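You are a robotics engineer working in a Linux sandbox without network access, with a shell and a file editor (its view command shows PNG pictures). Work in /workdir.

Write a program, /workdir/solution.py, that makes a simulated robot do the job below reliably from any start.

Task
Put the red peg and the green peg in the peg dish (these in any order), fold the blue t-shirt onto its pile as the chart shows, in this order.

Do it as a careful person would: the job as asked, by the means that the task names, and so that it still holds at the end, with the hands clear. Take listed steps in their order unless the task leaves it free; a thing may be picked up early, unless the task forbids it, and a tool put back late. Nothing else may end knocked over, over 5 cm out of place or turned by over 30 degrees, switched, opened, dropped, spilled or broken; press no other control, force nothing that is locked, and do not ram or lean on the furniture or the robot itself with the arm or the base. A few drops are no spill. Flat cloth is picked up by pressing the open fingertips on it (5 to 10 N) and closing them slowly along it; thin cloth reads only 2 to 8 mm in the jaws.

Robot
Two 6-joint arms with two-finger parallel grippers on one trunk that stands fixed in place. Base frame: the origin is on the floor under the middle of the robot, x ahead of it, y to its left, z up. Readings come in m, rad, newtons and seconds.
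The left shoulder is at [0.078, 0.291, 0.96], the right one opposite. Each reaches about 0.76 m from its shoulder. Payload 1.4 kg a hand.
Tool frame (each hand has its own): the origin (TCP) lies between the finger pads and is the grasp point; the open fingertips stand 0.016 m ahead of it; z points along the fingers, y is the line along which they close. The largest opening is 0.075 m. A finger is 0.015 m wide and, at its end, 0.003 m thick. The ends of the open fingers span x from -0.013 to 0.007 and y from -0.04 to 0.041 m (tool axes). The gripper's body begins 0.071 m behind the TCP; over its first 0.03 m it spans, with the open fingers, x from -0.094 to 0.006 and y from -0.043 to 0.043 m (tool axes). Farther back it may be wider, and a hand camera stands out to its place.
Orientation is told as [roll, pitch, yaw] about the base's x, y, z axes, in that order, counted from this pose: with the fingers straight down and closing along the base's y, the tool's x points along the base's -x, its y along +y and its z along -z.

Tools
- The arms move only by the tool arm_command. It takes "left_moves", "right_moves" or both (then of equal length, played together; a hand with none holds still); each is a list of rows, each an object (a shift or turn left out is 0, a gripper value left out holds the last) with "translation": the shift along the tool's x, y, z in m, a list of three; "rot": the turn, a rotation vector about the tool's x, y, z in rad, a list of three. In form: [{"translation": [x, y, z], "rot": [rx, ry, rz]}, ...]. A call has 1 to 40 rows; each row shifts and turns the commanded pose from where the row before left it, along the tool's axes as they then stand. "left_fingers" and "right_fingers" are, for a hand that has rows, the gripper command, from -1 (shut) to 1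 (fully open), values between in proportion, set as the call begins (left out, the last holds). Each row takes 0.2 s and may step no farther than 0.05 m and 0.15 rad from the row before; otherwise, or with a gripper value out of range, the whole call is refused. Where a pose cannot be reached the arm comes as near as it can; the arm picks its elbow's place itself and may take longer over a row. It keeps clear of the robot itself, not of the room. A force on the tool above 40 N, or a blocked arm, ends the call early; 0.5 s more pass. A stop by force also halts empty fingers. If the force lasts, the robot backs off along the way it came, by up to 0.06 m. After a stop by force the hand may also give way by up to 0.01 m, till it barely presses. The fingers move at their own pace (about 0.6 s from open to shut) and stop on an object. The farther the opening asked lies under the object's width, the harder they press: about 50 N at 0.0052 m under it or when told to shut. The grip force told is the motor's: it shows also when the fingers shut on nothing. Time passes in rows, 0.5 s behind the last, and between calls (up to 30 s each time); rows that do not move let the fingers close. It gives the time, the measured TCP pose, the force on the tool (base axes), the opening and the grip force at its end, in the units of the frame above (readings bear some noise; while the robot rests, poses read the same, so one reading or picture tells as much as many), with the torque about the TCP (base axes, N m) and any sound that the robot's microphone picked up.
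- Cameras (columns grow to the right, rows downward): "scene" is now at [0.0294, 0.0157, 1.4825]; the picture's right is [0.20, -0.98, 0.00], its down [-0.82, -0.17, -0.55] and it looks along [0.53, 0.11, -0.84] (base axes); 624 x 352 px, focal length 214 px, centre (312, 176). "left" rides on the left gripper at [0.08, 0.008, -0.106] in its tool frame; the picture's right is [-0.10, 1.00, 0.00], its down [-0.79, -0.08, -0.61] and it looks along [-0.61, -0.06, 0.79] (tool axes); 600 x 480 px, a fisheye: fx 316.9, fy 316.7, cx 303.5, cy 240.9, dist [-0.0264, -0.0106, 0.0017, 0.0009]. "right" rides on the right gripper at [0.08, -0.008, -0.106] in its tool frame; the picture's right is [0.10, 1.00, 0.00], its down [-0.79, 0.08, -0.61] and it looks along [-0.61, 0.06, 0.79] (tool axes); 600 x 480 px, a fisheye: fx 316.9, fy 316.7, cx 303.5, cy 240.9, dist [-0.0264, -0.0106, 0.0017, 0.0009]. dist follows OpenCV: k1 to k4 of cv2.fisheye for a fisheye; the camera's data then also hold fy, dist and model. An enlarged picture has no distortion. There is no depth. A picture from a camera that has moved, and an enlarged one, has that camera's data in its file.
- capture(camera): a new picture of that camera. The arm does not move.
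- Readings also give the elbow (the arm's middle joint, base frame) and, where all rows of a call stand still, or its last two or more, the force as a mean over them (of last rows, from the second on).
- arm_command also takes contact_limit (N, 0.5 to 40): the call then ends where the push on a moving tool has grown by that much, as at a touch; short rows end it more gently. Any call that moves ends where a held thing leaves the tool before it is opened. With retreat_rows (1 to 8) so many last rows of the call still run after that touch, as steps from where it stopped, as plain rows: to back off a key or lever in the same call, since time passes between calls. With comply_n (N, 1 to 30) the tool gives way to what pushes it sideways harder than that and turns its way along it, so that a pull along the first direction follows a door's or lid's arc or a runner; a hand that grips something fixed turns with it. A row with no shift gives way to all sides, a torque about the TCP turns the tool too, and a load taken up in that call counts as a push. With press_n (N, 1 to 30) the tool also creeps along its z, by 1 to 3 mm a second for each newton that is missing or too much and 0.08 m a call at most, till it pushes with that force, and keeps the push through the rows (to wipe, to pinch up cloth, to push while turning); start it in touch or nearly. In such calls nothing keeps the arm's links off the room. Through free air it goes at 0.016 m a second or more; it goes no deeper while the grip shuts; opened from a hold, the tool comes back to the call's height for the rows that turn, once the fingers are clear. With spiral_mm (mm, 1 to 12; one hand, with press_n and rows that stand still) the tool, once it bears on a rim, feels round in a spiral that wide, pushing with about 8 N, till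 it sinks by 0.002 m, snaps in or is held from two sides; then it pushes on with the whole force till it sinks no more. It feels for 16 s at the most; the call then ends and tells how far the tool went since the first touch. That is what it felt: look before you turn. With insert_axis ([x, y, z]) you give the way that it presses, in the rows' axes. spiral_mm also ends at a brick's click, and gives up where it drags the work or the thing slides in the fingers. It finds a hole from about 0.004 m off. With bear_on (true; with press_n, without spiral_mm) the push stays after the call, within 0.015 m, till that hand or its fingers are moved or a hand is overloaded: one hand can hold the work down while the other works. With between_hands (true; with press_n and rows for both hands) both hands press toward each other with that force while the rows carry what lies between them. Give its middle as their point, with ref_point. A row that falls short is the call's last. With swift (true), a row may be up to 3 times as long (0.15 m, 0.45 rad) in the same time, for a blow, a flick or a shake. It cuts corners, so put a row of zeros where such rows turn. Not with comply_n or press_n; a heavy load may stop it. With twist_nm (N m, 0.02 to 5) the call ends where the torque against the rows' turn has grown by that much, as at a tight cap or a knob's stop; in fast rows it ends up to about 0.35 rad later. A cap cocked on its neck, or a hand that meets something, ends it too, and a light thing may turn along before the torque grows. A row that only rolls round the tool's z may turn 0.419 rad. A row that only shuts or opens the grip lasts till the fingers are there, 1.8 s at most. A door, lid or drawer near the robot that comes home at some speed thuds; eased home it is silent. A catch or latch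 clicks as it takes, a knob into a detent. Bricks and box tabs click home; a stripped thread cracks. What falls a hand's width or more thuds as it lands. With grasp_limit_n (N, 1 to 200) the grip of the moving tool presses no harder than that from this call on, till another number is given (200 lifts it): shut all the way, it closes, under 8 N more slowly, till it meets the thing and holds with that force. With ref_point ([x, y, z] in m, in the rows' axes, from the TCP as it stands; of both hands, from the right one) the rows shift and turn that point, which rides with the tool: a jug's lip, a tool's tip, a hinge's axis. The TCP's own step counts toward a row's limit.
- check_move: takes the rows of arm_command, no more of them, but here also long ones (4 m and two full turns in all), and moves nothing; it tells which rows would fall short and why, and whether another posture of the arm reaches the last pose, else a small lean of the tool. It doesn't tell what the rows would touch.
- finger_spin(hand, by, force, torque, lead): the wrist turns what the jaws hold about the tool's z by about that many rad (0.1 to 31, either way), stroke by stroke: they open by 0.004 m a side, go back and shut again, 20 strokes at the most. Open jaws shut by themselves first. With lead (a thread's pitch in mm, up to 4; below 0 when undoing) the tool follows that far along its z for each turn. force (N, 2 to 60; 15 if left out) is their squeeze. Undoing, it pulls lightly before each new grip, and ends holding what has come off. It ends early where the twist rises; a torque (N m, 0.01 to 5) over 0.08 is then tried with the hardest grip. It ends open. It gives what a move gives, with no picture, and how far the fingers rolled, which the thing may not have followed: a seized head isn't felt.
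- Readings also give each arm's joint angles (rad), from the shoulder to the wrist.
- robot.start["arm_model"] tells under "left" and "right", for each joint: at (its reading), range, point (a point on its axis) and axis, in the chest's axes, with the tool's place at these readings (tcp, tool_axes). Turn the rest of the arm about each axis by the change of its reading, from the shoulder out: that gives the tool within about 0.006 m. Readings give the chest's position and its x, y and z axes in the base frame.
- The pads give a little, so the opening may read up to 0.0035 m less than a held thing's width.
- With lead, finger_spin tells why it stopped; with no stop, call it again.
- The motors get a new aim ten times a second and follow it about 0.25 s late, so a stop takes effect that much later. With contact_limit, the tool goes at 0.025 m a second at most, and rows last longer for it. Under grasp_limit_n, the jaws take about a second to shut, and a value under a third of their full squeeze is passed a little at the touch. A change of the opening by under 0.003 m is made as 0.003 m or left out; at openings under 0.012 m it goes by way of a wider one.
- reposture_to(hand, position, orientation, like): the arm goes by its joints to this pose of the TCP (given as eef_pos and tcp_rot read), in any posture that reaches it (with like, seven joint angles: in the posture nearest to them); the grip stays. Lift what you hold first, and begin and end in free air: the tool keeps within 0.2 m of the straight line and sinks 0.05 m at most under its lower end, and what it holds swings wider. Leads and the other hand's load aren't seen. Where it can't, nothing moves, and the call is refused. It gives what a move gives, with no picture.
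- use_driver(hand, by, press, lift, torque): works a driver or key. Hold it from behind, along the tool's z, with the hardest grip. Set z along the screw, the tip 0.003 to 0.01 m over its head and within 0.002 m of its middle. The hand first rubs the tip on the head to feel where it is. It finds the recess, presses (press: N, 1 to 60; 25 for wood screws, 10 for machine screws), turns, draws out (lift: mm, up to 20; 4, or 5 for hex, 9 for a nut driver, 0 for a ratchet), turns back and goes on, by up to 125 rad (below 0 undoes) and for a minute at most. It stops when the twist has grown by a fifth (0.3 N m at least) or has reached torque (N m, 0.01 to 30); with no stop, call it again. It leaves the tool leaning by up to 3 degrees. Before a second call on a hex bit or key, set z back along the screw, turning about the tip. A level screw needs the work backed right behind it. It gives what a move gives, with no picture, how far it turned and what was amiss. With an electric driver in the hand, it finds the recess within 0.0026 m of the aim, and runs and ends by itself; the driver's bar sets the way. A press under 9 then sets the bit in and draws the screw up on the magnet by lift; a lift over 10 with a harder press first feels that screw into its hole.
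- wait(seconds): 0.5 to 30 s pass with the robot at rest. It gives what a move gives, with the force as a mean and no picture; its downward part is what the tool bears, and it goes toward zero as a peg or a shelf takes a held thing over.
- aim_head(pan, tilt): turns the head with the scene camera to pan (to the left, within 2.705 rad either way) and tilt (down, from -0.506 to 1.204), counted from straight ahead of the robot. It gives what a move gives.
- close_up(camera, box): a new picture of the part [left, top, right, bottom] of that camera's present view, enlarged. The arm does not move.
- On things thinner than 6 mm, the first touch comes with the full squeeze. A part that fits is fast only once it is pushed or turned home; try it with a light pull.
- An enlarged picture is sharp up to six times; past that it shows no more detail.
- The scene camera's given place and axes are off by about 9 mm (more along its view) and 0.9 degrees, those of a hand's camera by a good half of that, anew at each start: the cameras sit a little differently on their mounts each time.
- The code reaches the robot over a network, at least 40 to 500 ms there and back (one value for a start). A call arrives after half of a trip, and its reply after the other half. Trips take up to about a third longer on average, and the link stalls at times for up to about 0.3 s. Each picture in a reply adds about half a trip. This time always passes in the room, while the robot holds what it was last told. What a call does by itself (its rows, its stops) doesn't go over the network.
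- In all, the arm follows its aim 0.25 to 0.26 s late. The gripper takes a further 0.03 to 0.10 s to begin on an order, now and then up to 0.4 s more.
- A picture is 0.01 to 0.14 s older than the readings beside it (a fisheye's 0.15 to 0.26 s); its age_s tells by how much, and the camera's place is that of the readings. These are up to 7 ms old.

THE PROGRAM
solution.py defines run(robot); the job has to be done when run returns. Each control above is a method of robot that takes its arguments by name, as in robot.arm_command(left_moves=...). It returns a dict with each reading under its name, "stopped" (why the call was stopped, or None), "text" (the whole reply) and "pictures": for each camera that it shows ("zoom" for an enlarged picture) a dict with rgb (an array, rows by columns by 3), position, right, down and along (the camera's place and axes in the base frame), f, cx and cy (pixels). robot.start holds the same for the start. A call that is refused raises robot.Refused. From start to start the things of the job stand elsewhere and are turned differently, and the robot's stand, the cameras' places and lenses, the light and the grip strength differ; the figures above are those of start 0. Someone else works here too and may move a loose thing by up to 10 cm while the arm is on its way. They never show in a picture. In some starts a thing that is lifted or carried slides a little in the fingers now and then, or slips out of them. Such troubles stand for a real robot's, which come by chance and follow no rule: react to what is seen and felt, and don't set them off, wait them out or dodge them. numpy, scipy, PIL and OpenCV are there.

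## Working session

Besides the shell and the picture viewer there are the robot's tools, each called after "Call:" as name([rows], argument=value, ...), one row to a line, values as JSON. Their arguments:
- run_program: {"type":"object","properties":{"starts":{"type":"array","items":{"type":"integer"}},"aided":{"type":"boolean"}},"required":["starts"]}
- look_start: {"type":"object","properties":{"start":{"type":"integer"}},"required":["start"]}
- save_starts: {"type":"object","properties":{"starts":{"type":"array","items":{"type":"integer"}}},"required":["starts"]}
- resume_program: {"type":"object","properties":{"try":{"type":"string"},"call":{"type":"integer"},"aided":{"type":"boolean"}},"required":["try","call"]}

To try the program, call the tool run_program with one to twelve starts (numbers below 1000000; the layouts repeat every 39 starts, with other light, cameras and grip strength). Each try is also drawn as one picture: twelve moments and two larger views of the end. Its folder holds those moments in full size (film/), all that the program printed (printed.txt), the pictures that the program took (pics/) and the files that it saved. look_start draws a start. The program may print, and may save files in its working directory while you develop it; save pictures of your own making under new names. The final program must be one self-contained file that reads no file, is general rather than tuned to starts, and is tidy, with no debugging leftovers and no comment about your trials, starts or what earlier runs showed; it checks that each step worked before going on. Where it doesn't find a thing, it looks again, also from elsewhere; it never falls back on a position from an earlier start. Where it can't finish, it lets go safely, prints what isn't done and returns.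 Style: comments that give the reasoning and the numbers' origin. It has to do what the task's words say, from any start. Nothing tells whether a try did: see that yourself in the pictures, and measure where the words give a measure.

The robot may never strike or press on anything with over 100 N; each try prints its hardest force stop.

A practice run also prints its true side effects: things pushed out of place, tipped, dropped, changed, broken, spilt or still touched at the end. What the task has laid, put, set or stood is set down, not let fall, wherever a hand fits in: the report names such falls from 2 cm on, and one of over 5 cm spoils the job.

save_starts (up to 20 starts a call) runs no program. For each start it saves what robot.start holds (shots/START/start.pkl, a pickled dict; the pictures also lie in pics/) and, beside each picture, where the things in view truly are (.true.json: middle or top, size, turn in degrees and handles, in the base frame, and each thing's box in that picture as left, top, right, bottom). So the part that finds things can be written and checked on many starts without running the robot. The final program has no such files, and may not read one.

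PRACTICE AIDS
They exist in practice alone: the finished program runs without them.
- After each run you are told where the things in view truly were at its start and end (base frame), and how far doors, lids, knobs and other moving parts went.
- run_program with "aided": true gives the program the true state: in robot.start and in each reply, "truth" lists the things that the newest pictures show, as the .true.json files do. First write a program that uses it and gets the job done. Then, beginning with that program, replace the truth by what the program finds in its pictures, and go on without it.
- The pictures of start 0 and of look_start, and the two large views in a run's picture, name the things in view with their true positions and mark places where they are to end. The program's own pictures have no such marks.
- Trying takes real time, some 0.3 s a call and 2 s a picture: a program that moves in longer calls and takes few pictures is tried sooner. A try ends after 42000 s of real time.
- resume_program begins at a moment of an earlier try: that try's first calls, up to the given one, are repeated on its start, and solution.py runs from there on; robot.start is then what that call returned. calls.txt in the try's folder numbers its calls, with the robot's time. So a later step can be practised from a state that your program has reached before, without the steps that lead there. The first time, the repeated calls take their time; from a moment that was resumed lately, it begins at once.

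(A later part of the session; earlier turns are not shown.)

```bash
cd /workdir; ls; wc -l p/* e.py tools/dev.py; cat e.py; cat p/i_fold.py
```

```text
build.sh
e.py
e1.py
e2.py
e3.py
e4.py
e5.py
emu.sh
old
p
pics
rep.sh
runs
shots
sim
solution.py
src
start0
tools
view
    61 p/a_head.py
   101 p/b_kin.py
   198 p/c_plan.py
   230 p/d_see.py
   201 p/e_arms.py
   150 p/f_pegs.py
   213 p/f_push.py
   159 p/g_cloth.py
   334 p/h_spread.py
   159 p/i_fold.py
    24 p/j_run.py
    32 e.py
    45 tools/dev.py
  1907 total
ROUNDS, PEEK, CAP, ATTEMPTS = (4 if "EMU" in globals() else 10), False, 90, 1
def zoom(body, pile, tag):
    body.park(); body.scene(pile.middle + 0.17 * heading(np.arange(8) * np.pi / 4)); tell(body, tag); slabs(body)
_far = fold_far_side
def fold_far_side(*a):
    globals().update(PEEK=True, CAP=140); return _far(*a)
_hem = fold_hem_up
def fold_hem_up(*a):
    globals().update(TOLERANCE=0.07); return _hem(*a)
_restore = Stage.restore
def _restore2(stage):
    body, pile = stage.body, stage.pile
    _restore(stage); zoom(body, pile, 'restored')
    if pile.top == PILE_TOP: return
    body.room.touched = ('pile',)
    for spot in placed(np.array([[0.05, 0.04], [0.05, -0.04], [-0.05, -0.04], [-0.05, 0.04]]), pile.middle, pile.angle):
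        tip = at_height(spot + body.offset(RIGHT), PILE_TOP + 0.018)
        q = grips(body.room, RIGHT, tip, pile.angle, 1.5, 0.3)[1][0]
        body.transit({RIGHT: shifted(RIGHT, q, 0.05 * UP)}, opening=FULL_OPENING); peek(body, [RIGHT])
        body.press({RIGHT: tip}, 6.0); body.lead({RIGHT: [tip + 0.05 * UP]})
    zoom(body, pile, 'patted')
def main(robot):
    emu = "EMU" in globals(); flat = _os.environ.get('FLAT')
    if not flat and robot.start.get('t', 9) is not None and robot.start.get('t', 9) < 1: return _run(robot)
    if emu:
        for k, p in enumerate(EMU.pegs): p[0][:2] = np.array(EMU.L['dish'][:2]) + [0, 0.04 * k - 0.02]
    body = resumed(robot); table = Table(body); stage = Stage(body, table)
    if emu and flat:
        globals().update(TOLERANCE=0.06, ROUNDS=5)
        stage.clear(); EMU.cl.place(stage.at(0.01), bearing(int(flat) * stage.along), False); EMU.cl.settle(0.2)
    if not emu: stage.clear = lambda: None; globals().update(TOLERANCE=0.05, ROUNDS=3, CAP=75, ATTEMPTS=1)
    fold_shirt(body, stage); slabs(body); _restore2(stage); note('ALL DONE')
# ---------------------------------------------------------------- folding the shirt
INSET = 0.017           # pinches lie this far inside an edge, so that both fingertips are on the cloth
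BENDS = 0.048           # the bend at a fold and that under the fingers take up this much of a flap


def fold_over(body, ways, thickness, lean, turning):
    """Carry what the hands hold over an arc, by {hand: vector}, onto cloth of some thickness.

    The ridge in the fingers stays upright while the flap turns over, so the edge ends curled back.
    To keep that curl plain and open, the fingers lean back, and the turning hands take on the
    mirror image of their grips.
    """
    arc = np.array([[0.08, 0, 0.4], [0.24, 0, 0.8], [0.5, 0, 1], [0.77, 0.3, 0.9], [0.96, 0.7, 0.45], [1, 1, 0]])
    stops = {hand: at_height(body.tip(hand)[:2] + arc[:, :1] * way,
                             TABLE + 0.005 + arc[:, 1:] @ [thickness, np.clip(0.35 * length(way), 0.04, 0.11)])
             for hand, way in ways.items()}
    spins = [2 * wrap(bearing(ways[hand]) - bearing(body.pinched[hand][:, 1]), np.pi) * (hand in turning) for hand in BOTH]
    carry(body, stops, 0.2, np.outer(lean * arc[:, 0], unit(ways[LEFT])), np.clip(spins, -1.3, 1.3))
    look(body, 'folded'); peek(body, BOTH)  #dev


def fold_far_side(body, stage):
    """Fold the far side in by its hem corner and its sleeve, as far out on that as the hand reaches."""
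    lie = Lie(stage.shirt(), stage)
    if not lie.neat:
        raise Slip('the shirt does not lie flat')
    sleeve_hand = 1 - lie.hem_hand
    corner = chord(lie.cloth, lie.at(0.12, 0.2), lie.up)[0] + 0.028 * lie.up
    corner = chord(lie.cloth, corner, lie.out)[1] - INSET * lie.out
    spots = [lie.at(out, up) for out, up in np.linspace([0.245, 0.305], [0.18, 0.335], 8)]
    spots = [within(lie.cloth, spot, 0.02 * (k == 0)) for k, spot in enumerate(spots)]
    picks = [(spot, bearing(lie.out) + 0.6 * SIDE[sleeve_hand], 0.5) for spot in spots]
    sleeve = next((pick for pick in picks if reaches(body, sleeve_hand, *pick)), picks[-1])
    points = pinch(body, lie.cloth, {lie.hem_hand: (corner, bearing(lie.out), 0.4), sleeve_hand: sleeve})
    # Soft folds bulge, most at the shoulder, so they are made tight. A flap of less than 0.078 m springs open.
    widths = {lie.hem_hand: np.clip((corner - lie.fold) @ lie.inward + INSET - 0.078, 0.158, 0.172), sleeve_hand: FOLDED_WIDTH - 0.02}
    note('far fold: widths', widths, 'points', {hand: (point - lie.fold) @ lie.inward for hand, point in points.items()})  #dev
    fold_over(body, {hand: (BENDS - 2 * ((point - lie.fold) @ lie.inward - widths[hand])) * lie.inward
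                     for hand, point in points.items()}, 0.018, 0.85, BOTH)
    withdraw(body, BOTH)
    return lie


def lower_corners(cloth, up):
    """Picks at the two corners of the end opposite to up, the one nearer to the robot first,
    each with the side on which it lies; then the way up, the width and the length."""
    middle, up, wide, long = box_of(cloth, up)
    aside = across(up) * np.sign(across(up) @ middle)
    sides = chord(cloth, middle - (long / 2 - 0.035) * up, aside)
    sides += np.outer([1, -1], aside) * np.clip((length(sides[1] - sides[0]) - 0.14) / 2, 0.01, INSET)      # two hands need 0.14 m
    corners = [chord(cloth, side, up)[0] + INSET * up for side in sides]
    note('box', middle, np.degrees(bearing(up)), 'size', wide, long, 'fill', area(cloth) / wide / long, 'widths', np.array([length(np.diff(chord(cloth, middle + a * long * up, aside), axis=0))[0] for a in (-0.42, -0.2, 0, 0.2, 0.38)]))  #dev
    return corners, np.sign(across(up) @ aside) * np.array([-1, 1]), middle, up, wide, long


def fold_hem_up(body, stage, lie):
    """Fold the hem of the strip up to the shoulders; the hand that has to reach across takes the near corner."""
    cloth = stage.shirt(0.008)
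    corners, sides, middle, up, wide, long = lower_corners(cloth, lie.up)
    if abs(wide - FOLDED_WIDTH) > TOLERANCE or abs(long - SHIRT_LENGTH) > 2 * TOLERANCE:
        raise Slip('the sides are not folded in neatly')
    hands = (1 - lie.hem_hand, lie.hem_hand)
    points = pinch(body, cloth, {hand: (corner, bearing(up) - 0.6 * side, 0.4) for hand, corner, side in zip(hands, corners, sides)},
                   TABLE + 0.006)
    # The next pinch draws some of the upper half round the fold, so that is made 0.01 m too near the neck.
    fold = long / 2 - (FOLDED_LENGTH - 0.01)
    fold_over(body, {hand: (2 * (fold - (points[hand] - middle) @ up) - BENDS) * up + 0.004 * side * across(up)
                     for hand, side in zip(hands, sides)}, 0.022, 0.0, [lie.hem_hand])
    withdraw(body, BOTH, 0.06 * up)
    return up


def fetch_pile(stage, package):
    """Draw the pile to where both hands reach all its corners, as near to its own place as can be."""
    pile, free = stage.pile, np.minimum(distance_to(package | stage.dish.map | stage.table.chart), stage.table.depth + 0.05)

    def cost(middle, angle):
        gap = sample(free, placed(pile.border[::4], middle, angle)).min(-1)
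        total = (0.05 * pile.from_home(middle, angle) + beyond(middle[..., 0] - pile.home[0][0] - 0.02)
                 + beyond(0.035 - gap) + 3 * beyond(0.012 - gap))
        for hand in BOTH:
            far, near = np.moveaxis(placed(np.array([[0.125, 0.075], [-0.095, 0.075]]) * [1, SIDE[hand]], middle, angle), -2, 0)
            total += (0.4 * beyond(length(far - WAIST[hand, :2]) - 0.64) + 0.4 * beyond(length(near - WAIST[hand, :2]) - 0.52)
                      + beyond(0.3 - near[..., 0]))
        return total

    pile.beside = package
    pile.locate()
    pile.drag(cost)
    pile.beside = np.zeros(MAP_SHAPE, bool)


def lay_on_pile(body, pile, ends, hung):
    """Lay the hanging package down from the collar on, till the hands with its fold are at {hand: place}."""
    collar = heading(pile.angle)
    stops = np.array([[hung + 0.01, hung + 0.005, 0], [hung - 0.015, hung - 0.025, 0], [0.055, 0.5 * hung - 0.015, 0.3],
                      [0.012, 0.035, 0.7], [0.0, 0.02, 0.8]])
    with body.room.touching('pile'):
        carry(body, {hand: at_height(ends[hand] + stops[:, :1] * collar, PILE_TOP + stops[:, 1]) for hand in BOTH},
              0.15, -stops[:, 2:] * collar)
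        look(body, 'package laid'); peek(body, BOTH)  #dev
        withdraw(body, BOTH)
    pile.top = PILE_TOP + 0.025
    body.room.put('pile', pile.map, pile.top)


def put_on_pile(body, stage, up):
    """Hang the folded shirt up by its fold and lay it on the pile from the collar on, which turns it over."""
    pile = stage.pile
    cloth = stage.shirt(0.012)
    corners, sides, middle, up, wide, long = lower_corners(cloth, up)
    if abs(wide - FOLDED_WIDTH) > TOLERANCE or abs(long - FOLDED_LENGTH) > 1.5 * TOLERANCE:
        raise Slip('the hem is not folded up neatly')
    fetch_pile(stage, cloth)
    collar, cloth = heading(pile.angle), cloth | pile.map
    # The corner on the left of the way up ends on the right of the way to the collar.
    hands = [RIGHT if side > 0 else LEFT for side in sides]
    near_edge = pile.middle - (FOLDED_LENGTH / 2 - 0.016) * collar
    spots = {hand: near_edge + SIDE[hand] * (wide / 2 - INSET) * across(collar) for hand in BOTH}
    with body.room.touching('pile'):
        hover(body, cloth, {hand: (spots[hand], pile.angle, 0.7) for hand in BOTH}, PILE_TOP - 0.012, 0.05, 0.85)
    shifts = [offsets[-1] for offsets in body.offsets]
    points = pinch(body, cloth, {hand: (corner, bearing(up) - 0.15 * side, 0.8) for hand, corner, side in zip(hands, corners, sides)},
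                   TABLE + 0.012, [(at_height(spots[hand], PILE_TOP), pile.angle + np.pi - bearing(up)) for hand in BOTH])
    note('fold reads', body.opening(LEFT), body.opening(RIGHT))  #dev
    hung = long - INSET + 0.008
    ends = {hand: near_edge + shifts[hand] + (0.004 * SIDE[hand] - (points[hand] - middle) @ across(up)) * across(collar)
            for hand in BOTH}
    carry(body, {hand: [at_height(points[hand] + body.offsets[hand][-1] + 0.03 * up, TABLE + 0.1),
                        at_height(points[hand] + body.offsets[hand][-1] + 0.14 * up, PILE_TOP + hung + 0.02),
                        at_height(ends[hand] + (hung + 0.015) * collar, PILE_TOP + hung + 0.03)] for hand in BOTH}, 0.2)
    look(body, 'package hung'); peek(body, BOTH)  #dev
    lay_on_pile(body, pile, ends, hung)
    body.scene(pile.middle + 0.17 * heading(np.arange(8) * np.pi / 4)); tell(body, 'ON PILE'); note('pile was', pile.middle, np.degrees(pile.angle))  #dev


def with_retry(step, body, stage, *more):
    """Each step first checks how the shirt lies, so one that slipped can simply be begun again."""
    for last in (False, True):
        try:
            return step(body, stage, *more)
        except Slip as slip:
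            note('SLIP', slip)  #dev
            put_down(body, stage)
            if last:
                raise


def fold_shirt(body, stage):
    for _ in range(ATTEMPTS):
        stage.clear()
        spread_out(body, stage)
        with contextlib.suppress(Slip):
            lie = with_retry(fold_far_side, body, stage)
            up = with_retry(fold_hem_up, body, stage, lie)
            return with_retry(put_on_pile, body, stage, up)
    raise Trouble('the shirt is not folded')
```

```bash
cd /workdir; cat p/g_cloth.py; cat p/j_run.py; cat p/a_head.py
```

```text
# ---------------------------------------------------------------- handling cloth
PINCH_OPENING, PINCH_FORCE = 0.04, 6.0    # the ridge between the jaws is half the opening high
PINCH_TILT = 0.45                         # fingers that lean more slide over the cloth
PINCH_REACH = 0.565                       # from the waist, with that tilt
HOVER = 0.07                              # fingertips pass over any fold at this height


def within(cloth, tip, least=0.022):
    """The point nearest to a tip of the cloth at which both fingertips are on it."""
    inner = MAP_POINTS[grown(cloth, -0.014)]
    gaps = length(inner - tip)
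    return inner[np.argmin(np.where(gaps > least, gaps, 1))]


def chord(cloth, point, direction):
    """The first and the last place at which a line through a point lies on the cloth."""
    line = point + np.arange(-0.5, 0.5, CELL / 2)[:, None] * direction
    line = line[sample(cloth.astype(float), line) > 0.5]
    if not len(line):
        raise Slip('the shirt does not lie as it should')
    return line[[0, -1]]


def seen_shift(view, cloth, point, guess, level):
    """How far the cloth round a point lies, in a hand's view, from where a map has it."""
    near = CELL * np.stack(np.mgrid[-32:33, -32:33], -1)
    around = point + guess + CELL * np.stack(np.mgrid[-50:51, -50:51], -1)
    shape = sample(cloth.astype(float), point + near)
    weight = np.exp(-(length(near) / 0.045) ** 2)
    blue = sample(cloth_map(view, level).astype(float), around)
    known = view.on_level(level, ~view.hidden, points=around)[0]
    misfit = sum(cv2.matchTemplate(a.astype(np.float32), b.astype(np.float32), cv2.TM_CCORR)
                 for a, b in ((known * blue, weight * (1 - shape)), (known * (1 - blue), weight * shape)))
    shifts = CELL * np.stack(np.mgrid[-18:19, -18:19], -1)
    misfit = misfit / weight.sum() + 20 * length(shifts) ** 2       # along a straight edge, stay
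    note('shift', guess + shifts.reshape(-1, 2)[np.argmin(misfit)], 'misfit', misfit.min())  #dev
    return guess + shifts.reshape(-1, 2)[np.argmin(misfit)]


def reaches(body, hand, point, closing, slack):
    """Whether a hand can pinch there; a grip that tilts too much or is hemmed in costs more than 2."""
    return np.any(grips(body.room, hand, at_height(point + body.offset(hand), TABLE), closing, slack, PINCH_TILT)[0] < 2)


def hover(body, cloth, picks, level, height=HOVER, tilt=PINCH_TILT, later=(None, None)):
    """Hold the hands over {hand: (point of a map, direction of the jaws' travel, slack of that)}.

    Each hand's camera then tells where that hand has the point, which is added to its offsets.
    Returns the places at which the hands touch the table there.
    """
    options = [(np.zeros(1), q[None]) for q in body.joints()]
    for hand, (point, closing, slack) in picks.items():
        options[hand] = grips(body.room, hand, at_height(point + body.offset(hand), level - 0.003),
                              closing, slack, tilt, later[hand])
    for wider in (0, 1.5 * MARGIN, 3 * MARGIN, np.inf):
        poses = best_pair(options, [height * (hand in picks) for hand in BOTH], wider)
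        if poses is None:
            raise Blocked('the cloth is out of reach')
        with contextlib.suppress(Blocked):
            body.transit({hand: shifted(hand, poses[hand], height * UP) for hand in picks}, opening=PINCH_OPENING)
            break
    places = {}
    for hand, (point, _, _) in picks.items():
        guess = body.offset(hand)
        body.offsets[hand].append(seen_shift(body.hand_view(hand), cloth, point, guess, level))
        tip, body.pinched[hand], _ = forward(hand, poses[hand])
        places[hand] = tip + at_height(body.offsets[hand][-1] - guess, 0.0)
        note('hover', hand, point, 'closing', np.degrees(bearing(body.pinched[hand][:, 1])), 'tilt', np.arccos(-body.pinched[hand][2, 2]))  #dev
    return places


def pinch(body, cloth, picks, level=TABLE + 0.003, later=(None, None)):
    """Pinch the cloth up at some picks. Returns the points of the map that the hands have come to."""
    body.press(hover(body, cloth, picks, level, later=later), PINCH_FORCE)
    body.fingers(picks, 0.0)
    peek(body, picks)  #dev
    check_hold(body, picks)
    return {hand: body.tip(hand)[:2] - body.offsets[hand][-1] for hand in picks}


def holds(body, hand):
    """Shut jaws read nothing, and one fold of the shirt 0.002 m."""
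    return 0.001 < body.opening(hand) < 0.025


def check_hold(body, hands):
    if not all(holds(body, hand) for hand in hands):
        raise Slip('the cloth is not in the fingers')


def carry(body, stops, speed=0.35, leans=None, spins=None):
    """Lead the held cloth through {hand: points}; the hands tilt as their reach requires.

    Two hands swing round their middle. They turn with the line between them, or else by their
    spins. leans tells for each stop which way, and by how many rad, the wrists go ahead of the fingers.
    """
    hands = sorted(stops)
    knots = np.stack([np.vstack([body.tip(hand), stops[hand]]) for hand in hands], 1)
    middle, half = knots.mean(1), knots[:, 0] - knots.mean(1)
    values = np.c_[middle, length(half[:, :2]), np.unwrap(bearing(half)), half[:, 2],
                   np.zeros((len(knots), 2)) if leans is None else np.vstack([np.zeros(2), leans])]
    fine = np.linspace(0, len(knots) - 1, 4 * len(knots) - 3)[1:]
    steps = np.stack([np.interp(fine, np.arange(len(knots)), column) for column in values.T], -1)
    half = at_height(steps[:, 3:4] * heading(steps[:, 4]), steps[:, 5])
    axes = {}
    for hand in hands:
        turns = steps[:, 4] - values[0, 4] if spins is None else spins[hand] * np.minimum(1.3 * fine / fine[-1], 1)
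        axes[hand] = np.array([leaned(turned(body.pinched[hand], turn), lean) for turn, lean in zip(turns, steps[:, 6:])])
        body.pinched[hand] = turned(body.pinched[hand], turns[-1])
    body.lead({hand: steps[:, :3] + sign * half for hand, sign in zip(hands, (1, -1))},
              0.012 if leans is None else 0.04, axes, speed=speed)
    check_hold(body, hands)


def withdraw(body, hands, wipe=None):
    """Open the fingers, draw them off the ridge along their own line, and park the hands.

    Or else they wipe across the ridge by a vector, so that the rear finger lays it flat.
    """
    hands = [hand for hand in hands if not body.parked(hand)]
    if not hands:
        return
    body.fingers(hands, 0.03)
    tracks = {hand: body.tip(hand) + (np.outer([0.01, 0.03, 0.055], unit(0.3 * UP - body.pose(hand)[1][:, 2])) if wipe is None else
                                      at_height(np.outer([0.3, 0.6, 0.9, 1, 1], wipe), [0, 0, 0, 0.01, 0.05]))
              for hand in hands}
    body.lead(tracks, 0.05, speed=0.2 if wipe is None else 0.14)
    peek(body, hands)  #dev
    body.park(hands)


def spread_of(body):
    return length(body.tip(LEFT) - body.tip(RIGHT))


def abreast(middle, way, spread):
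    """Places of the two hands, some way apart, that go side by side along a way toward the robot."""
    return {hand: middle - SIDE[hand] * spread / 2 * across(way) for hand in BOTH}


def lift(body, places, height):
    """Lift the shirt clear of the table, and bring the hands to {hand: place} at a height."""
    clear = max(TABLE + 0.18, *(body.tip(hand)[2] for hand in places))
    carry(body, {hand: [at_height(body.tip(hand), clear), at_height(place, TABLE + height)]
                 for hand, place in places.items()}, speed=0.4)


def lay(body, ends, way, hung, laid, lowest=0.018, first=()):
    """Lay some length of the hanging shirt down while the hands go along a way to {hand: place}.

    The face that looks along the way goes down. The hands run ahead of the cloth at first, so
    that it leaves the table at 60 degrees and is drawn out flat. Each stop, also of those that
    come first, is a distance from the end and a height.
    """
    stops = [*first, (laid, hung + 0.01), (laid - 0.025, hung - 0.03), (0.23 * laid, hung - 0.49 * laid), (0.0, hung - 0.92 * laid)]
    carry(body, {hand: [at_height(end - back * way, TABLE + max(height, lowest)) for back, height in stops]
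                 for hand, end in ends.items()}, speed=0.3)


# ---------------------------------------------------------------- the job
def run(robot):
    body, stage, left_to_do = Body(robot), None, ['the pegs into the dish', 'the shirt onto its pile']
    try:
        table = Table(body)
        put_pegs(body, table)
        del left_to_do[0]
        stage = Stage(body, table)
        fold_shirt(body, stage)
        del left_to_do[0]
    except (Trouble, robot.Refused) as trouble:
        print(f'Not done: {" and ".join(left_to_do)}, since {trouble}.')
        note(_tb.format_exc())  #dev
    try:
        if stage:
            put_down(body, stage)
            stage.restore()
        body.park()
    except (Trouble, robot.Refused) as trouble:
        print(f'Not done: tidying up, since {trouble}.')
        note(_tb.format_exc())  #dev
    note('ALL DONE', left_to_do); slabs(body)  #dev


"""Put two pegs in their dish, then fold a crumpled t-shirt onto its pile."""
import contextlib
import itertools

import cv2
import numpy as np
from scipy import ndimage
from scipy.spatial.transform import Rotation

TABLE = 0.74                       # height of the table top, m
UP = np.array([0.0, 0.0, 1.0])
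HANDS = ('left', 'right')
LEFT, RIGHT = 0, 1


class Trouble(Exception):
    """A step that cannot be done."""


class Slip(Trouble):
    """A step that went wrong, and is worth another try."""


class Blocked(Slip):
    """A pose that the arms did not get to."""


def length(v):
    return np.sqrt(np.einsum('...i,...i', v, v))


def unit(v):
    return v / (length(v)[..., None] + 1e-12)


def heading(angle):
    return np.stack([np.cos(angle), np.sin(angle)], -1)


def bearing(v):
    return np.arctan2(v[..., 1], v[..., 0])


def across(v):
    """The level vector v turned a quarter to the left."""
    return np.stack([-v[..., 1], v[..., 0]], -1)


def beyond(values):
    return np.maximum(values, 0)


def wrap(angle, period=2 * np.pi):
    return (angle + period / 2) % period - period / 2


def at_height(xy, z):
    xy = np.asarray(xy)[..., :2]
    return np.concatenate([xy, np.broadcast_to(z, xy.shape[:-1])[..., None]], -1)
```

```bash
cd /workdir; cat p/h_spread.py
```

```text
# ---------------------------------------------------------------- spreading the shirt
# The outline of half the shirt as it lies flat: distance from the middle line, height above the hem.
PATTERN = np.array([[0.04, 0], [0.148, 0], [0.15, 0.245], [0.19, 0.23], [0.245, 0.305], [0.137, 0.378], [0.052, 0.423]])
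HALF_BODY, SHIRT_LENGTH = PATTERN[2, 0], PATTERN[-1, 1]
LONGEST = 0.52                                  # the shirt's diagonal: it hangs no lower than this
FOLDED_WIDTH, FOLDED_LENGTH = 0.18, 0.22        # as the chart and the pile have them
FOLD = FOLDED_WIDTH / 2 + 0.007                 # of the near side; this leaves the far side more to fold in
TOLERANCE = 0.025                               # by the task, for the size and for the edges on the pile


class Stage:
    """The place on the table where the shirt is worked on, lying sideways, with the pile and the dish.

    "out" runs across the shirt, away from the robot, and "along" to the left.
    """

    def __init__(self, body, table):
        self.body, self.table = body, table
        self.pile = find_pile(body, table)
        self.dish = Box(body, 'dish', dish_map, DISH_SIZE, DISH_RIM, *rectangle(table.dish)[::2])
        x, y, turn = (a.ravel() for a in np.meshgrid(
            np.arange(0.25, 0.6, 0.01), np.arange(-0.36, 0.36, 0.015), np.arange(-1.0, 0.55, 0.1)))
        middle = np.stack([x, y], -1)

        def spots(outs, alongs):
            return placed(np.array(list(itertools.product(outs, alongs))), middle, turn)

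        covered = spots([-0.1, 0, 0.1, 0.2, 0.25], np.linspace(-0.23, 0.23, 5))
        cost = (beyond(0.025 - sample(distance_to(table.chart), covered)).max(1)
                + 3 * beyond(0.005 - sample(table.depth, covered)).max(1)
                + 2 * beyond(0.27 - spots([-0.11], [-0.18, 0.18])[..., 0]).max(1) + 0.05 * turn ** 2)
        for hand in BOTH:
            corners = np.hstack([spots([0.137], [0.197 * SIDE[hand]]), spots([0.18], [0.14 * SIDE[hand]])])
            cost += 6 * beyond(length(corners - WAIST[hand, :2]) - 0.48).max(1) ** 2
        best = np.argmin(cost)
        self.middle, self.out, self.along = middle[best], heading(turn[best]), across(heading(turn[best]))
        self.near = max(-0.1, 0.04 - sample(table.depth, self.middle))     # loose cloth slides off an edge
        note('stage', self.middle, turn[best], 'cost', cost[best])  #dev

    def at(self, out, along=0.0):
        """A place on the stage, as the hands reckon it."""
        offset = (self.body.offset(LEFT) + self.body.offset(RIGHT)) / 2
        return self.middle + offset + out * self.out + along * self.along

    def shirt(self, height=0.003):
        """Map of the shirt, from a picture of the stage or else of the whole table."""
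        for region in (self.middle + np.array([[-0.2, -0.38], [0.36, 0.38], [-0.2, 0.38], [0.36, -0.38]]), None):
            self.view = self.body.scene(region)
            allowed = ~grown(self.pile.cover, 0.012) & ~self.table.chart & (self.table.depth > -0.06)
            if found := parts(cloth_map(self.view, TABLE + height) & allowed & (length(MAP_POINTS) < 0.95), 0.006):
                tell(self.body, 'seen')  #dev
                return found[0]
        raise Trouble('the shirt is not in sight')

    def free(self, *things):
        """Map of the distance to the chart, some other things, and the table's edge."""
        return np.minimum(distance_to(np.any([self.table.chart, *things], 0)), self.table.depth + 0.03)

    def clear(self):
        """Slide the pile and the dish out of the 0.26 m to either side that the shirt takes."""
        for box, side, other in ((self.pile, -1, self.dish), (self.dish, 1, self.pile)):
            def gap(middle, angle):
                return np.min(side * (placed(CORNERS * box.size, middle, angle) - self.middle) @ self.along, -1)

            def cost(middle, angle):
                return (beyond(0.285 - gap(middle, angle)) + 0.2 * box.from_home(middle, angle)
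                        + beyond(0.05 - sample(self.table.depth, middle)) + beyond(0.32 - middle[..., 0]))

            if gap(box.middle, box.angle) < 0.25:
                if box is self.pile:
                    box.drag(cost)
                else:
                    box.push(cost, self.free(other.map, self.shirt()))

    def restore(self):
        for box, other in ((self.pile, self.dish), (self.dish, self.pile)):
            box.push(lambda middle, angle: beyond(box.from_home(middle, angle) - 0.012), self.free(other.map))


class Lie:
    """How the shirt lies, by the outline of its far side: its hem's middle, and its ways across and up."""

    def __init__(self, cloth, stage):
        start = MAP_POINTS[cloth].mean(0) + 0.08 * stage.out, bearing(stage.out)
        edge = along_border(PATTERN, 0.016) - [0.1, 0.2]
        # Shoulder and armpit tell best how it lies; the hem's corner or the cuff may be tucked under.
        upper, inner = edge[(edge[:, 0] < 0.11) & (edge[:, 1] > -0.1)], edge[edge[:, 0] < 0.08]
        fits = [fit_shape(cloth, upper * [1, -SIDE[hand]], *start, 0.12, 0.4) for hand in BOTH]
        self.hem_hand = int(np.argmin([fit[0] for fit in fits]))
        rough, middle, angle = fits[self.hem_hand]
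        whole = fit_shape(cloth, inner * [1, -SIDE[self.hem_hand]], middle, angle, 0.012, 0.12)
        # A smooth side fits within 0.005 m, and any other outline within some 0.012 m.
        self.smooth = whole[0] < 0.0085
        middle, angle = whole[1:] if self.smooth else (middle, angle)
        self.cloth, self.out = cloth, heading(angle)
        self.up = -SIDE[self.hem_hand] * across(self.out)
        self.origin = middle - 0.1 * self.out - 0.2 * self.up
        self.sideways = (self.smooth or rough < 0.0095) and area(cloth) > 0.06
        hem = along_border(np.array([[-0.1, 1], [0.1, 1], [0.1, -1], [-0.1, -1]]) * [1, HALF_BODY], 0.016)
        self.hem_far = not self.sideways and area(cloth) > 0.09 and fit_shape(cloth, hem, *start, 0.12, 0.6)[0] < 0.0105
        point, inward, straight = straight_side(cloth, -self.out)
        self.fold, self.inward = point, -inward
        folds = np.array([(self.at(0, up) - point) @ self.inward for up in (0.0, SHIRT_LENGTH)])
        self.neat = self.smooth and area(cloth) > 0.085 and straight > 0.22 and np.all(np.abs(folds - FOLD) < TOLERANCE)
        note('lie: misfit', rough, whole[0], 'sideways' if self.sideways else 'hem far' if self.hem_far else 'mess', 'area', area(cloth), 'hem', self.hem_hand, 'turn', np.degrees(angle), 'straight', straight, 'folds', folds, 'neat', self.neat)  #dev

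    def at(self, out, up):
        return self.origin + out * self.out + up * self.up


def hanging(body, stage):
    """How far the shirt hangs below the two hands at most, and at the median; and whether its print shows."""
    view, tips = body.scene(), np.array([body.tip(hand) for hand in BOTH])
    line = np.linspace(tips[0] + at_height(0.06 * stage.along, 0.0), tips[1] - at_height(0.06 * stage.along, 0.0), 100)
    drops = np.arange(0.03, tips[0, 2] - TABLE + 0.03, 0.004)
    pixels = view.pixels(line - drops[:, None, None] * UP)
    columns, rows = np.moveaxis(np.clip(pixels, 0, np.array(view.blue.shape[::-1]) - 1).astype(int), -1, 0)
    shown = sample(grown(stage.pile.cover, 0.02).astype(float), view.cast(pixels, TABLE)) == 0
    lowest = np.sort(np.max((view.blue[rows, columns] & shown) * drops[:, None], 0))
    suns = np.count_nonzero((view.sun[rows, columns] & shown)[drops < 0.27])
    note('hung', lowest[-3], 'median', np.median(lowest), 'low quarter', lowest[25], 'sun', suns, 'spread', length(tips[0] - tips[-1])); look(body, 'hung')  #dev
    return lowest[-3], np.median(lowest), suns > 15


def draw_taut(body, middle, way, height):
    """Lift the shirt by both hands and part them till it is taut. Returns how far apart they are."""
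    lift(body, abreast(middle, way, max(spread_of(body), 0.2)), height)
    # Taut cloth holds the soft arms back by about half of a step.
    while (spread := spread_of(body)) < LONGEST - 0.03:
        carry(body, {hand: [at_height(place, TABLE + height)] for hand, place in abreast(middle, way, spread + 0.045).items()})
        note('spread', spread, 'gain', spread_of(body) - spread)  #dev
        if spread_of(body) < spread + 0.031:
            break
    return spread_of(body) - 0.015


def from_tip(stage, cloth, hands, direction=None):
    """The cloth's outline from the tip on that stands out the most in a direction, or else from the middle."""
    border, middle = outline(grown(grown(cloth, -0.007), 0.007)), MAP_POINTS[cloth].mean(0)
    reach = length(border[:, None] - WAIST[hands, :2])
    worth = (length(border - middle) if direction is None else (border - middle) @ unit(direction))
    worth -= 2 * (beyond(reach.min(1) - PINCH_REACH - 0.01) + beyond(0.02 - sample(stage.table.depth, border))
                  + beyond(0.27 - border[:, 0]))
    return np.roll(border, -np.argmax(ndimage.uniform_filter1d(worth, 5, mode='wrap')), 0)


def pick_at(cloth, tip):
    point = within(cloth, tip)
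    return point, bearing(across(tip - point)), np.pi / 2


def take_tip(body, stage, cloth, direction):
    """Pinch one tip of the lying shirt. Returns the hand that has it."""
    tip = from_tip(stage, cloth, BOTH, direction)[0]
    hand = int(np.argmin(length(tip - WAIST[:, :2])))
    pinch(body, cloth, {hand: pick_at(cloth, tip)})
    return hand


def trail(body, stage, holder, lowest):
    """Hang the shirt from one hand, and draw it out across the table till the hand is at some height."""
    way = SIDE[holder] * stage.along
    end = stage.at(stage.near + 0.12) + 0.25 * way
    lift(body, {holder: end - 0.44 * way}, LONGEST - 0.01)
    lay(body, {holder: end}, way, 0.46, 0.44, lowest)


def take_lowest(body, stage, holder):
    """Pinch with the other hand the tip that hangs lowest from one."""
    trail(body, stage, holder, 0.07)
    other, cloth = 1 - holder, stage.shirt()
    pinch(body, cloth, {other: pick_at(cloth, from_tip(stage, cloth, [other], SIDE[other] * stage.along)[0])})
    return other


def lay_doubled(body, stage, holder, spread):
    """Lay down the shirt that hangs by opposite corners, with its lowest tips out, and let go of one of them."""
    side, other = SIDE[holder], 1 - holder
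    ends = abreast(stage.at(stage.near, side * min(0.15 - spread / 2, 0)), -stage.out, spread)
    lay(body, ends, -stage.out, 0.285, np.clip(0.53 - ends[holder][0], 0.18, 0.285), 0.08)
    # The hand that keeps its grip leans out of the head's view of the cloth.
    carry(body, {other: [at_height(stage.at(stage.near + 0.03, -side * min(spread / 2, 0.17)), TABLE + 0.03)],
                 holder: [at_height(ends[holder], TABLE + 0.08)]}, leans=[0.6 * side * stage.along], spins=(0, 0))
    withdraw(body, [other])


def take_neighbour(body, stage, holder):
    """Pinch the corner next to the held one, which is the farthest tip on that hand's side.

    Table shows on the line from a sleeve to the hem. Then the shoulder is taken instead, which
    lies 0.155 m farther round; by its sleeve the shirt would hang too long to be laid down.
    """
    side, other, cloth = SIDE[holder], 1 - holder, stage.shirt()
    border = from_tip(stage, cloth, [other], stage.out + 0.3 * side * stage.along)
    tip, way = border[0], unit(body.tip(holder)[:2] - border[0])
    beside = (tip + np.linspace(0.08, 0.15, 8)[:, None, None] * way
              + np.linspace(0.015, 0.035, 5)[:, None] * side * across(way))
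    light = stage.view.on_level(TABLE, stage.view.light, points=beside)[0]
    bare = np.mean((sample(cloth.astype(float), beside) < 0.5) & (light > np.log(70)))
    note('ROUND neighbour bare', bare, 'tip', tip)  #dev
    if bare > 0.25:
        border = border[::-int(side)]
        tip = border[np.argmax(length(border - tip) > 0.155)]
    pinch(body, cloth, {other: pick_at(cloth, tip)})
    return other


def take_far_end(body, stage, holder, spread):
    """Lay down sideways the shirt that hangs by one end, and pinch the other end of the holder's side."""
    side, other = SIDE[holder], 1 - holder
    way = heading(bearing(side * stage.along) + 0.15 * side)
    inward, end = side * across(way), stage.at(0.12, 0.23 * side)
    # Each stop is a distance from the end, one toward the robot, and a height. The nearer hand
    # comes down half way, since farther on it would be under the other arm.
    stops = {holder: [(0.4, 0, 0.44), (0.4, 0, 0.395), (0.375, 0, 0.355), (0.2, 0, 0.25), (0.02, 0, 0.07)]}
    stops[other] = [(back, spread, height) for back, _, height in stops[holder][:-1]] + [(0.17, 0.75 * spread, 0.03)]
    carry(body, {hand: [at_height(end - back * way + near * inward, TABLE + height) for back, near, height in stops[hand]]
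                 for hand in BOTH}, speed=0.3)
    withdraw(body, [other])
    cloth = stage.shirt()
    tip = chord(cloth, body.tip(holder)[:2] - body.offset(holder) + 0.03 * inward, way)[0]
    pinch(body, cloth, {other: (within(cloth, tip + 0.022 * way, 0.0), bearing(inward), np.pi / 2)})
    return other


def lay_toward(body, stage, ends, out, hung):
    """Lay the hanging shirt down toward the robot, till the hands are at {hand: place}, and let it go.

    A sleeve hangs up to 0.1 m lower than the body, curled toward the robot, and is brushed out over
    the table first, from as far out as the chart allows. The body is drawn 0.03 m, which smooths it.
    Returns whether the print went down.
    """
    far = min(min((stage.at(0.305) - end) @ out, sample(distance_to(stage.table.chart), end + 0.25 * out) + 0.235)
              for end in ends.values())
    lift(body, {hand: end + far * out for hand, end in ends.items()}, hung + 0.12)
    face_down, laid = hanging(body, stage)[2], min(hung + 0.03, far - 0.025)
    lay(body, ends, -out, hung, laid, first=[(far - 0.01, hung + 0.08), (laid + 0.015, hung + 0.055)])
    look(body, 'laid')  #dev
    withdraw(body, BOTH)
    return face_down


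def open_up(body, stage, newer):
    """Pass the shirt from corner to corner till it hangs by one of its sides, and lay it down.

    Both hands hold it, and the one with the older grip goes for the next corner. How the shirt
    hangs tells what they hold: by PATTERN, its median drop is under 0.22 m from a diagonal,
    0.25 to 0.34 m from a side, and more from the hem, which is 0.26 m wide between the pinches.
    """
    for _ in range(4):
        spread = draw_taut(body, stage.at(0.16), -stage.out, 0.48)
        deepest, median, _ = hanging(body, stage)
        note('ROUND', 'diagonal' if median < 0.235 else 'end' if median > 0.3 and spread < 0.31 else 'side', 'newer', newer)  #dev
        if deepest < 0.21:
            break                       # a pinch has caught two parts of the shirt
        if median < 0.235:
            lay_doubled(body, stage, newer, spread)
            newer = take_neighbour(body, stage, newer)
        elif median > 0.3 and spread < 0.31:
            newer = take_far_end(body, stage, newer, spread)
        else:
            lay_toward(body, stage, abreast(stage.at(max(stage.near, -0.085)), -stage.out, spread), stage.out, 0.26)
            break
    put_down(body, stage)


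def take_hem(body, stage, cloth):
    """Pinch both corners of a hem that lies on the far side."""
    pinch(body, cloth, {hand: pick_at(cloth, from_tip(stage, cloth, [hand], stage.out + SIDE[hand] * stage.along)[0])
                        for hand in BOTH})


def turn_over(body, stage, lie):
    """Lift the shirt by the line on which its far side is to be folded, and lay it down toward the robot.

    That turns it over, with that side and its sleeve folded in on top, and what lay creased on the
    near side falls open. Returns whether it then lies face down.
    """
    # The ridge in the fingers falls outward by some 0.015 m when it is let go. Where the shirt lies
    # narrow its near side covers that line, so then it is only taken by its edge.
    line = FOLD - 0.015 if area(lie.cloth) > 0.078 else HALF_BODY - 0.025
    hem, shoulder = chord(lie.cloth, lie.at(line, 0.2), lie.up) + np.outer([0.018, -0.022], lie.up)
    side = (chord(lie.cloth, hem + 0.01 * lie.up, lie.out)[1] - hem) @ lie.out
    hem += np.clip(side - (HALF_BODY - line), -0.02, 0.02) * lie.out
    pinch(body, lie.cloth, {lie.hem_hand: (hem, bearing(lie.out), 0.4), 1 - lie.hem_hand: (shoulder, bearing(lie.out), 0.4)})
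    # The shoulders need the most reach later on, so it is laid as far toward the hem's side as
    # leaves the near hem corner within reach of the other hand.
    shifts = SIDE[lie.hem_hand] * np.linspace(-0.06, 0.03, 10)
    corners = stage.at(-0.075, shifts[:, None] + 0.18 * SIDE[lie.hem_hand])
    shift = shifts[np.argmin(np.abs(length(corners - WAIST[1 - lie.hem_hand, :2]) - 0.56))]
    # The shoulders lie a little farther out, which leaves both hands room there when the hem comes up.
    out = heading(bearing(stage.out) + 0.07 * SIDE[lie.hem_hand])
    # It also lies as near to the robot as gives a hand 0.05 m between the far sleeve and the chart.
    room = sample(distance_to(stage.table.chart), stage.at(0.26, shift - 0.1 * SIDE[lie.hem_hand]))
    ends = abreast(stage.at(np.clip(room - 0.05, -0.027, 0) - 0.078, shift), -out, spread_of(body) + 0.012)
    return lay_toward(body, stage, ends, out, min(HALF_BODY + line + 0.006, 0.26))


def put_down(body, stage):
    """Lay on the stage what the hands still hold up, and park them open."""
    held = [hand for hand in BOTH if holds(body, hand) and body.tip(hand)[2] > TABLE + 0.035]
    withdraw(body, [hand for hand in BOTH if hand not in held])
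    with contextlib.suppress(Slip):
        if len(held) == 2:
            lay_toward(body, stage, abreast(stage.at(0.0), -stage.out, min(spread_of(body), 0.4)), stage.out, 0.26)
        elif held:
            trail(body, stage, held[0], 0.02)
    withdraw(body, BOTH)


def spread_out(body, stage):
    """Work on the shirt till it lies face down with its near side folded in."""
    face_down, turns = False, 0
    # Of a shirt that has been laid down the farthest tip is a free one; after a miss another is taken.
    directions = itertools.chain([None], itertools.cycle(stage.out + np.outer([0, 1, 0, -1], stage.along)))
    for _ in range(ROUNDS):
        lie = Lie(stage.shirt(), stage)
        if lie.neat and face_down:
            return
        face_down, turns = False, turns + 1 if lie.sideways and turns < 5 else 0
        try:
            if turns:
                face_down = turn_over(body, stage, lie)
            elif lie.hem_far:
                take_hem(body, stage, lie.cloth)
                open_up(body, stage, RIGHT)
            else:
                open_up(body, stage, take_lowest(body, stage, take_tip(body, stage, lie.cloth, next(directions))))
        except Slip as slip:
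            note('SLIP', slip)  #dev
            put_down(body, stage)
    raise Trouble('the shirt could not be spread out')
```

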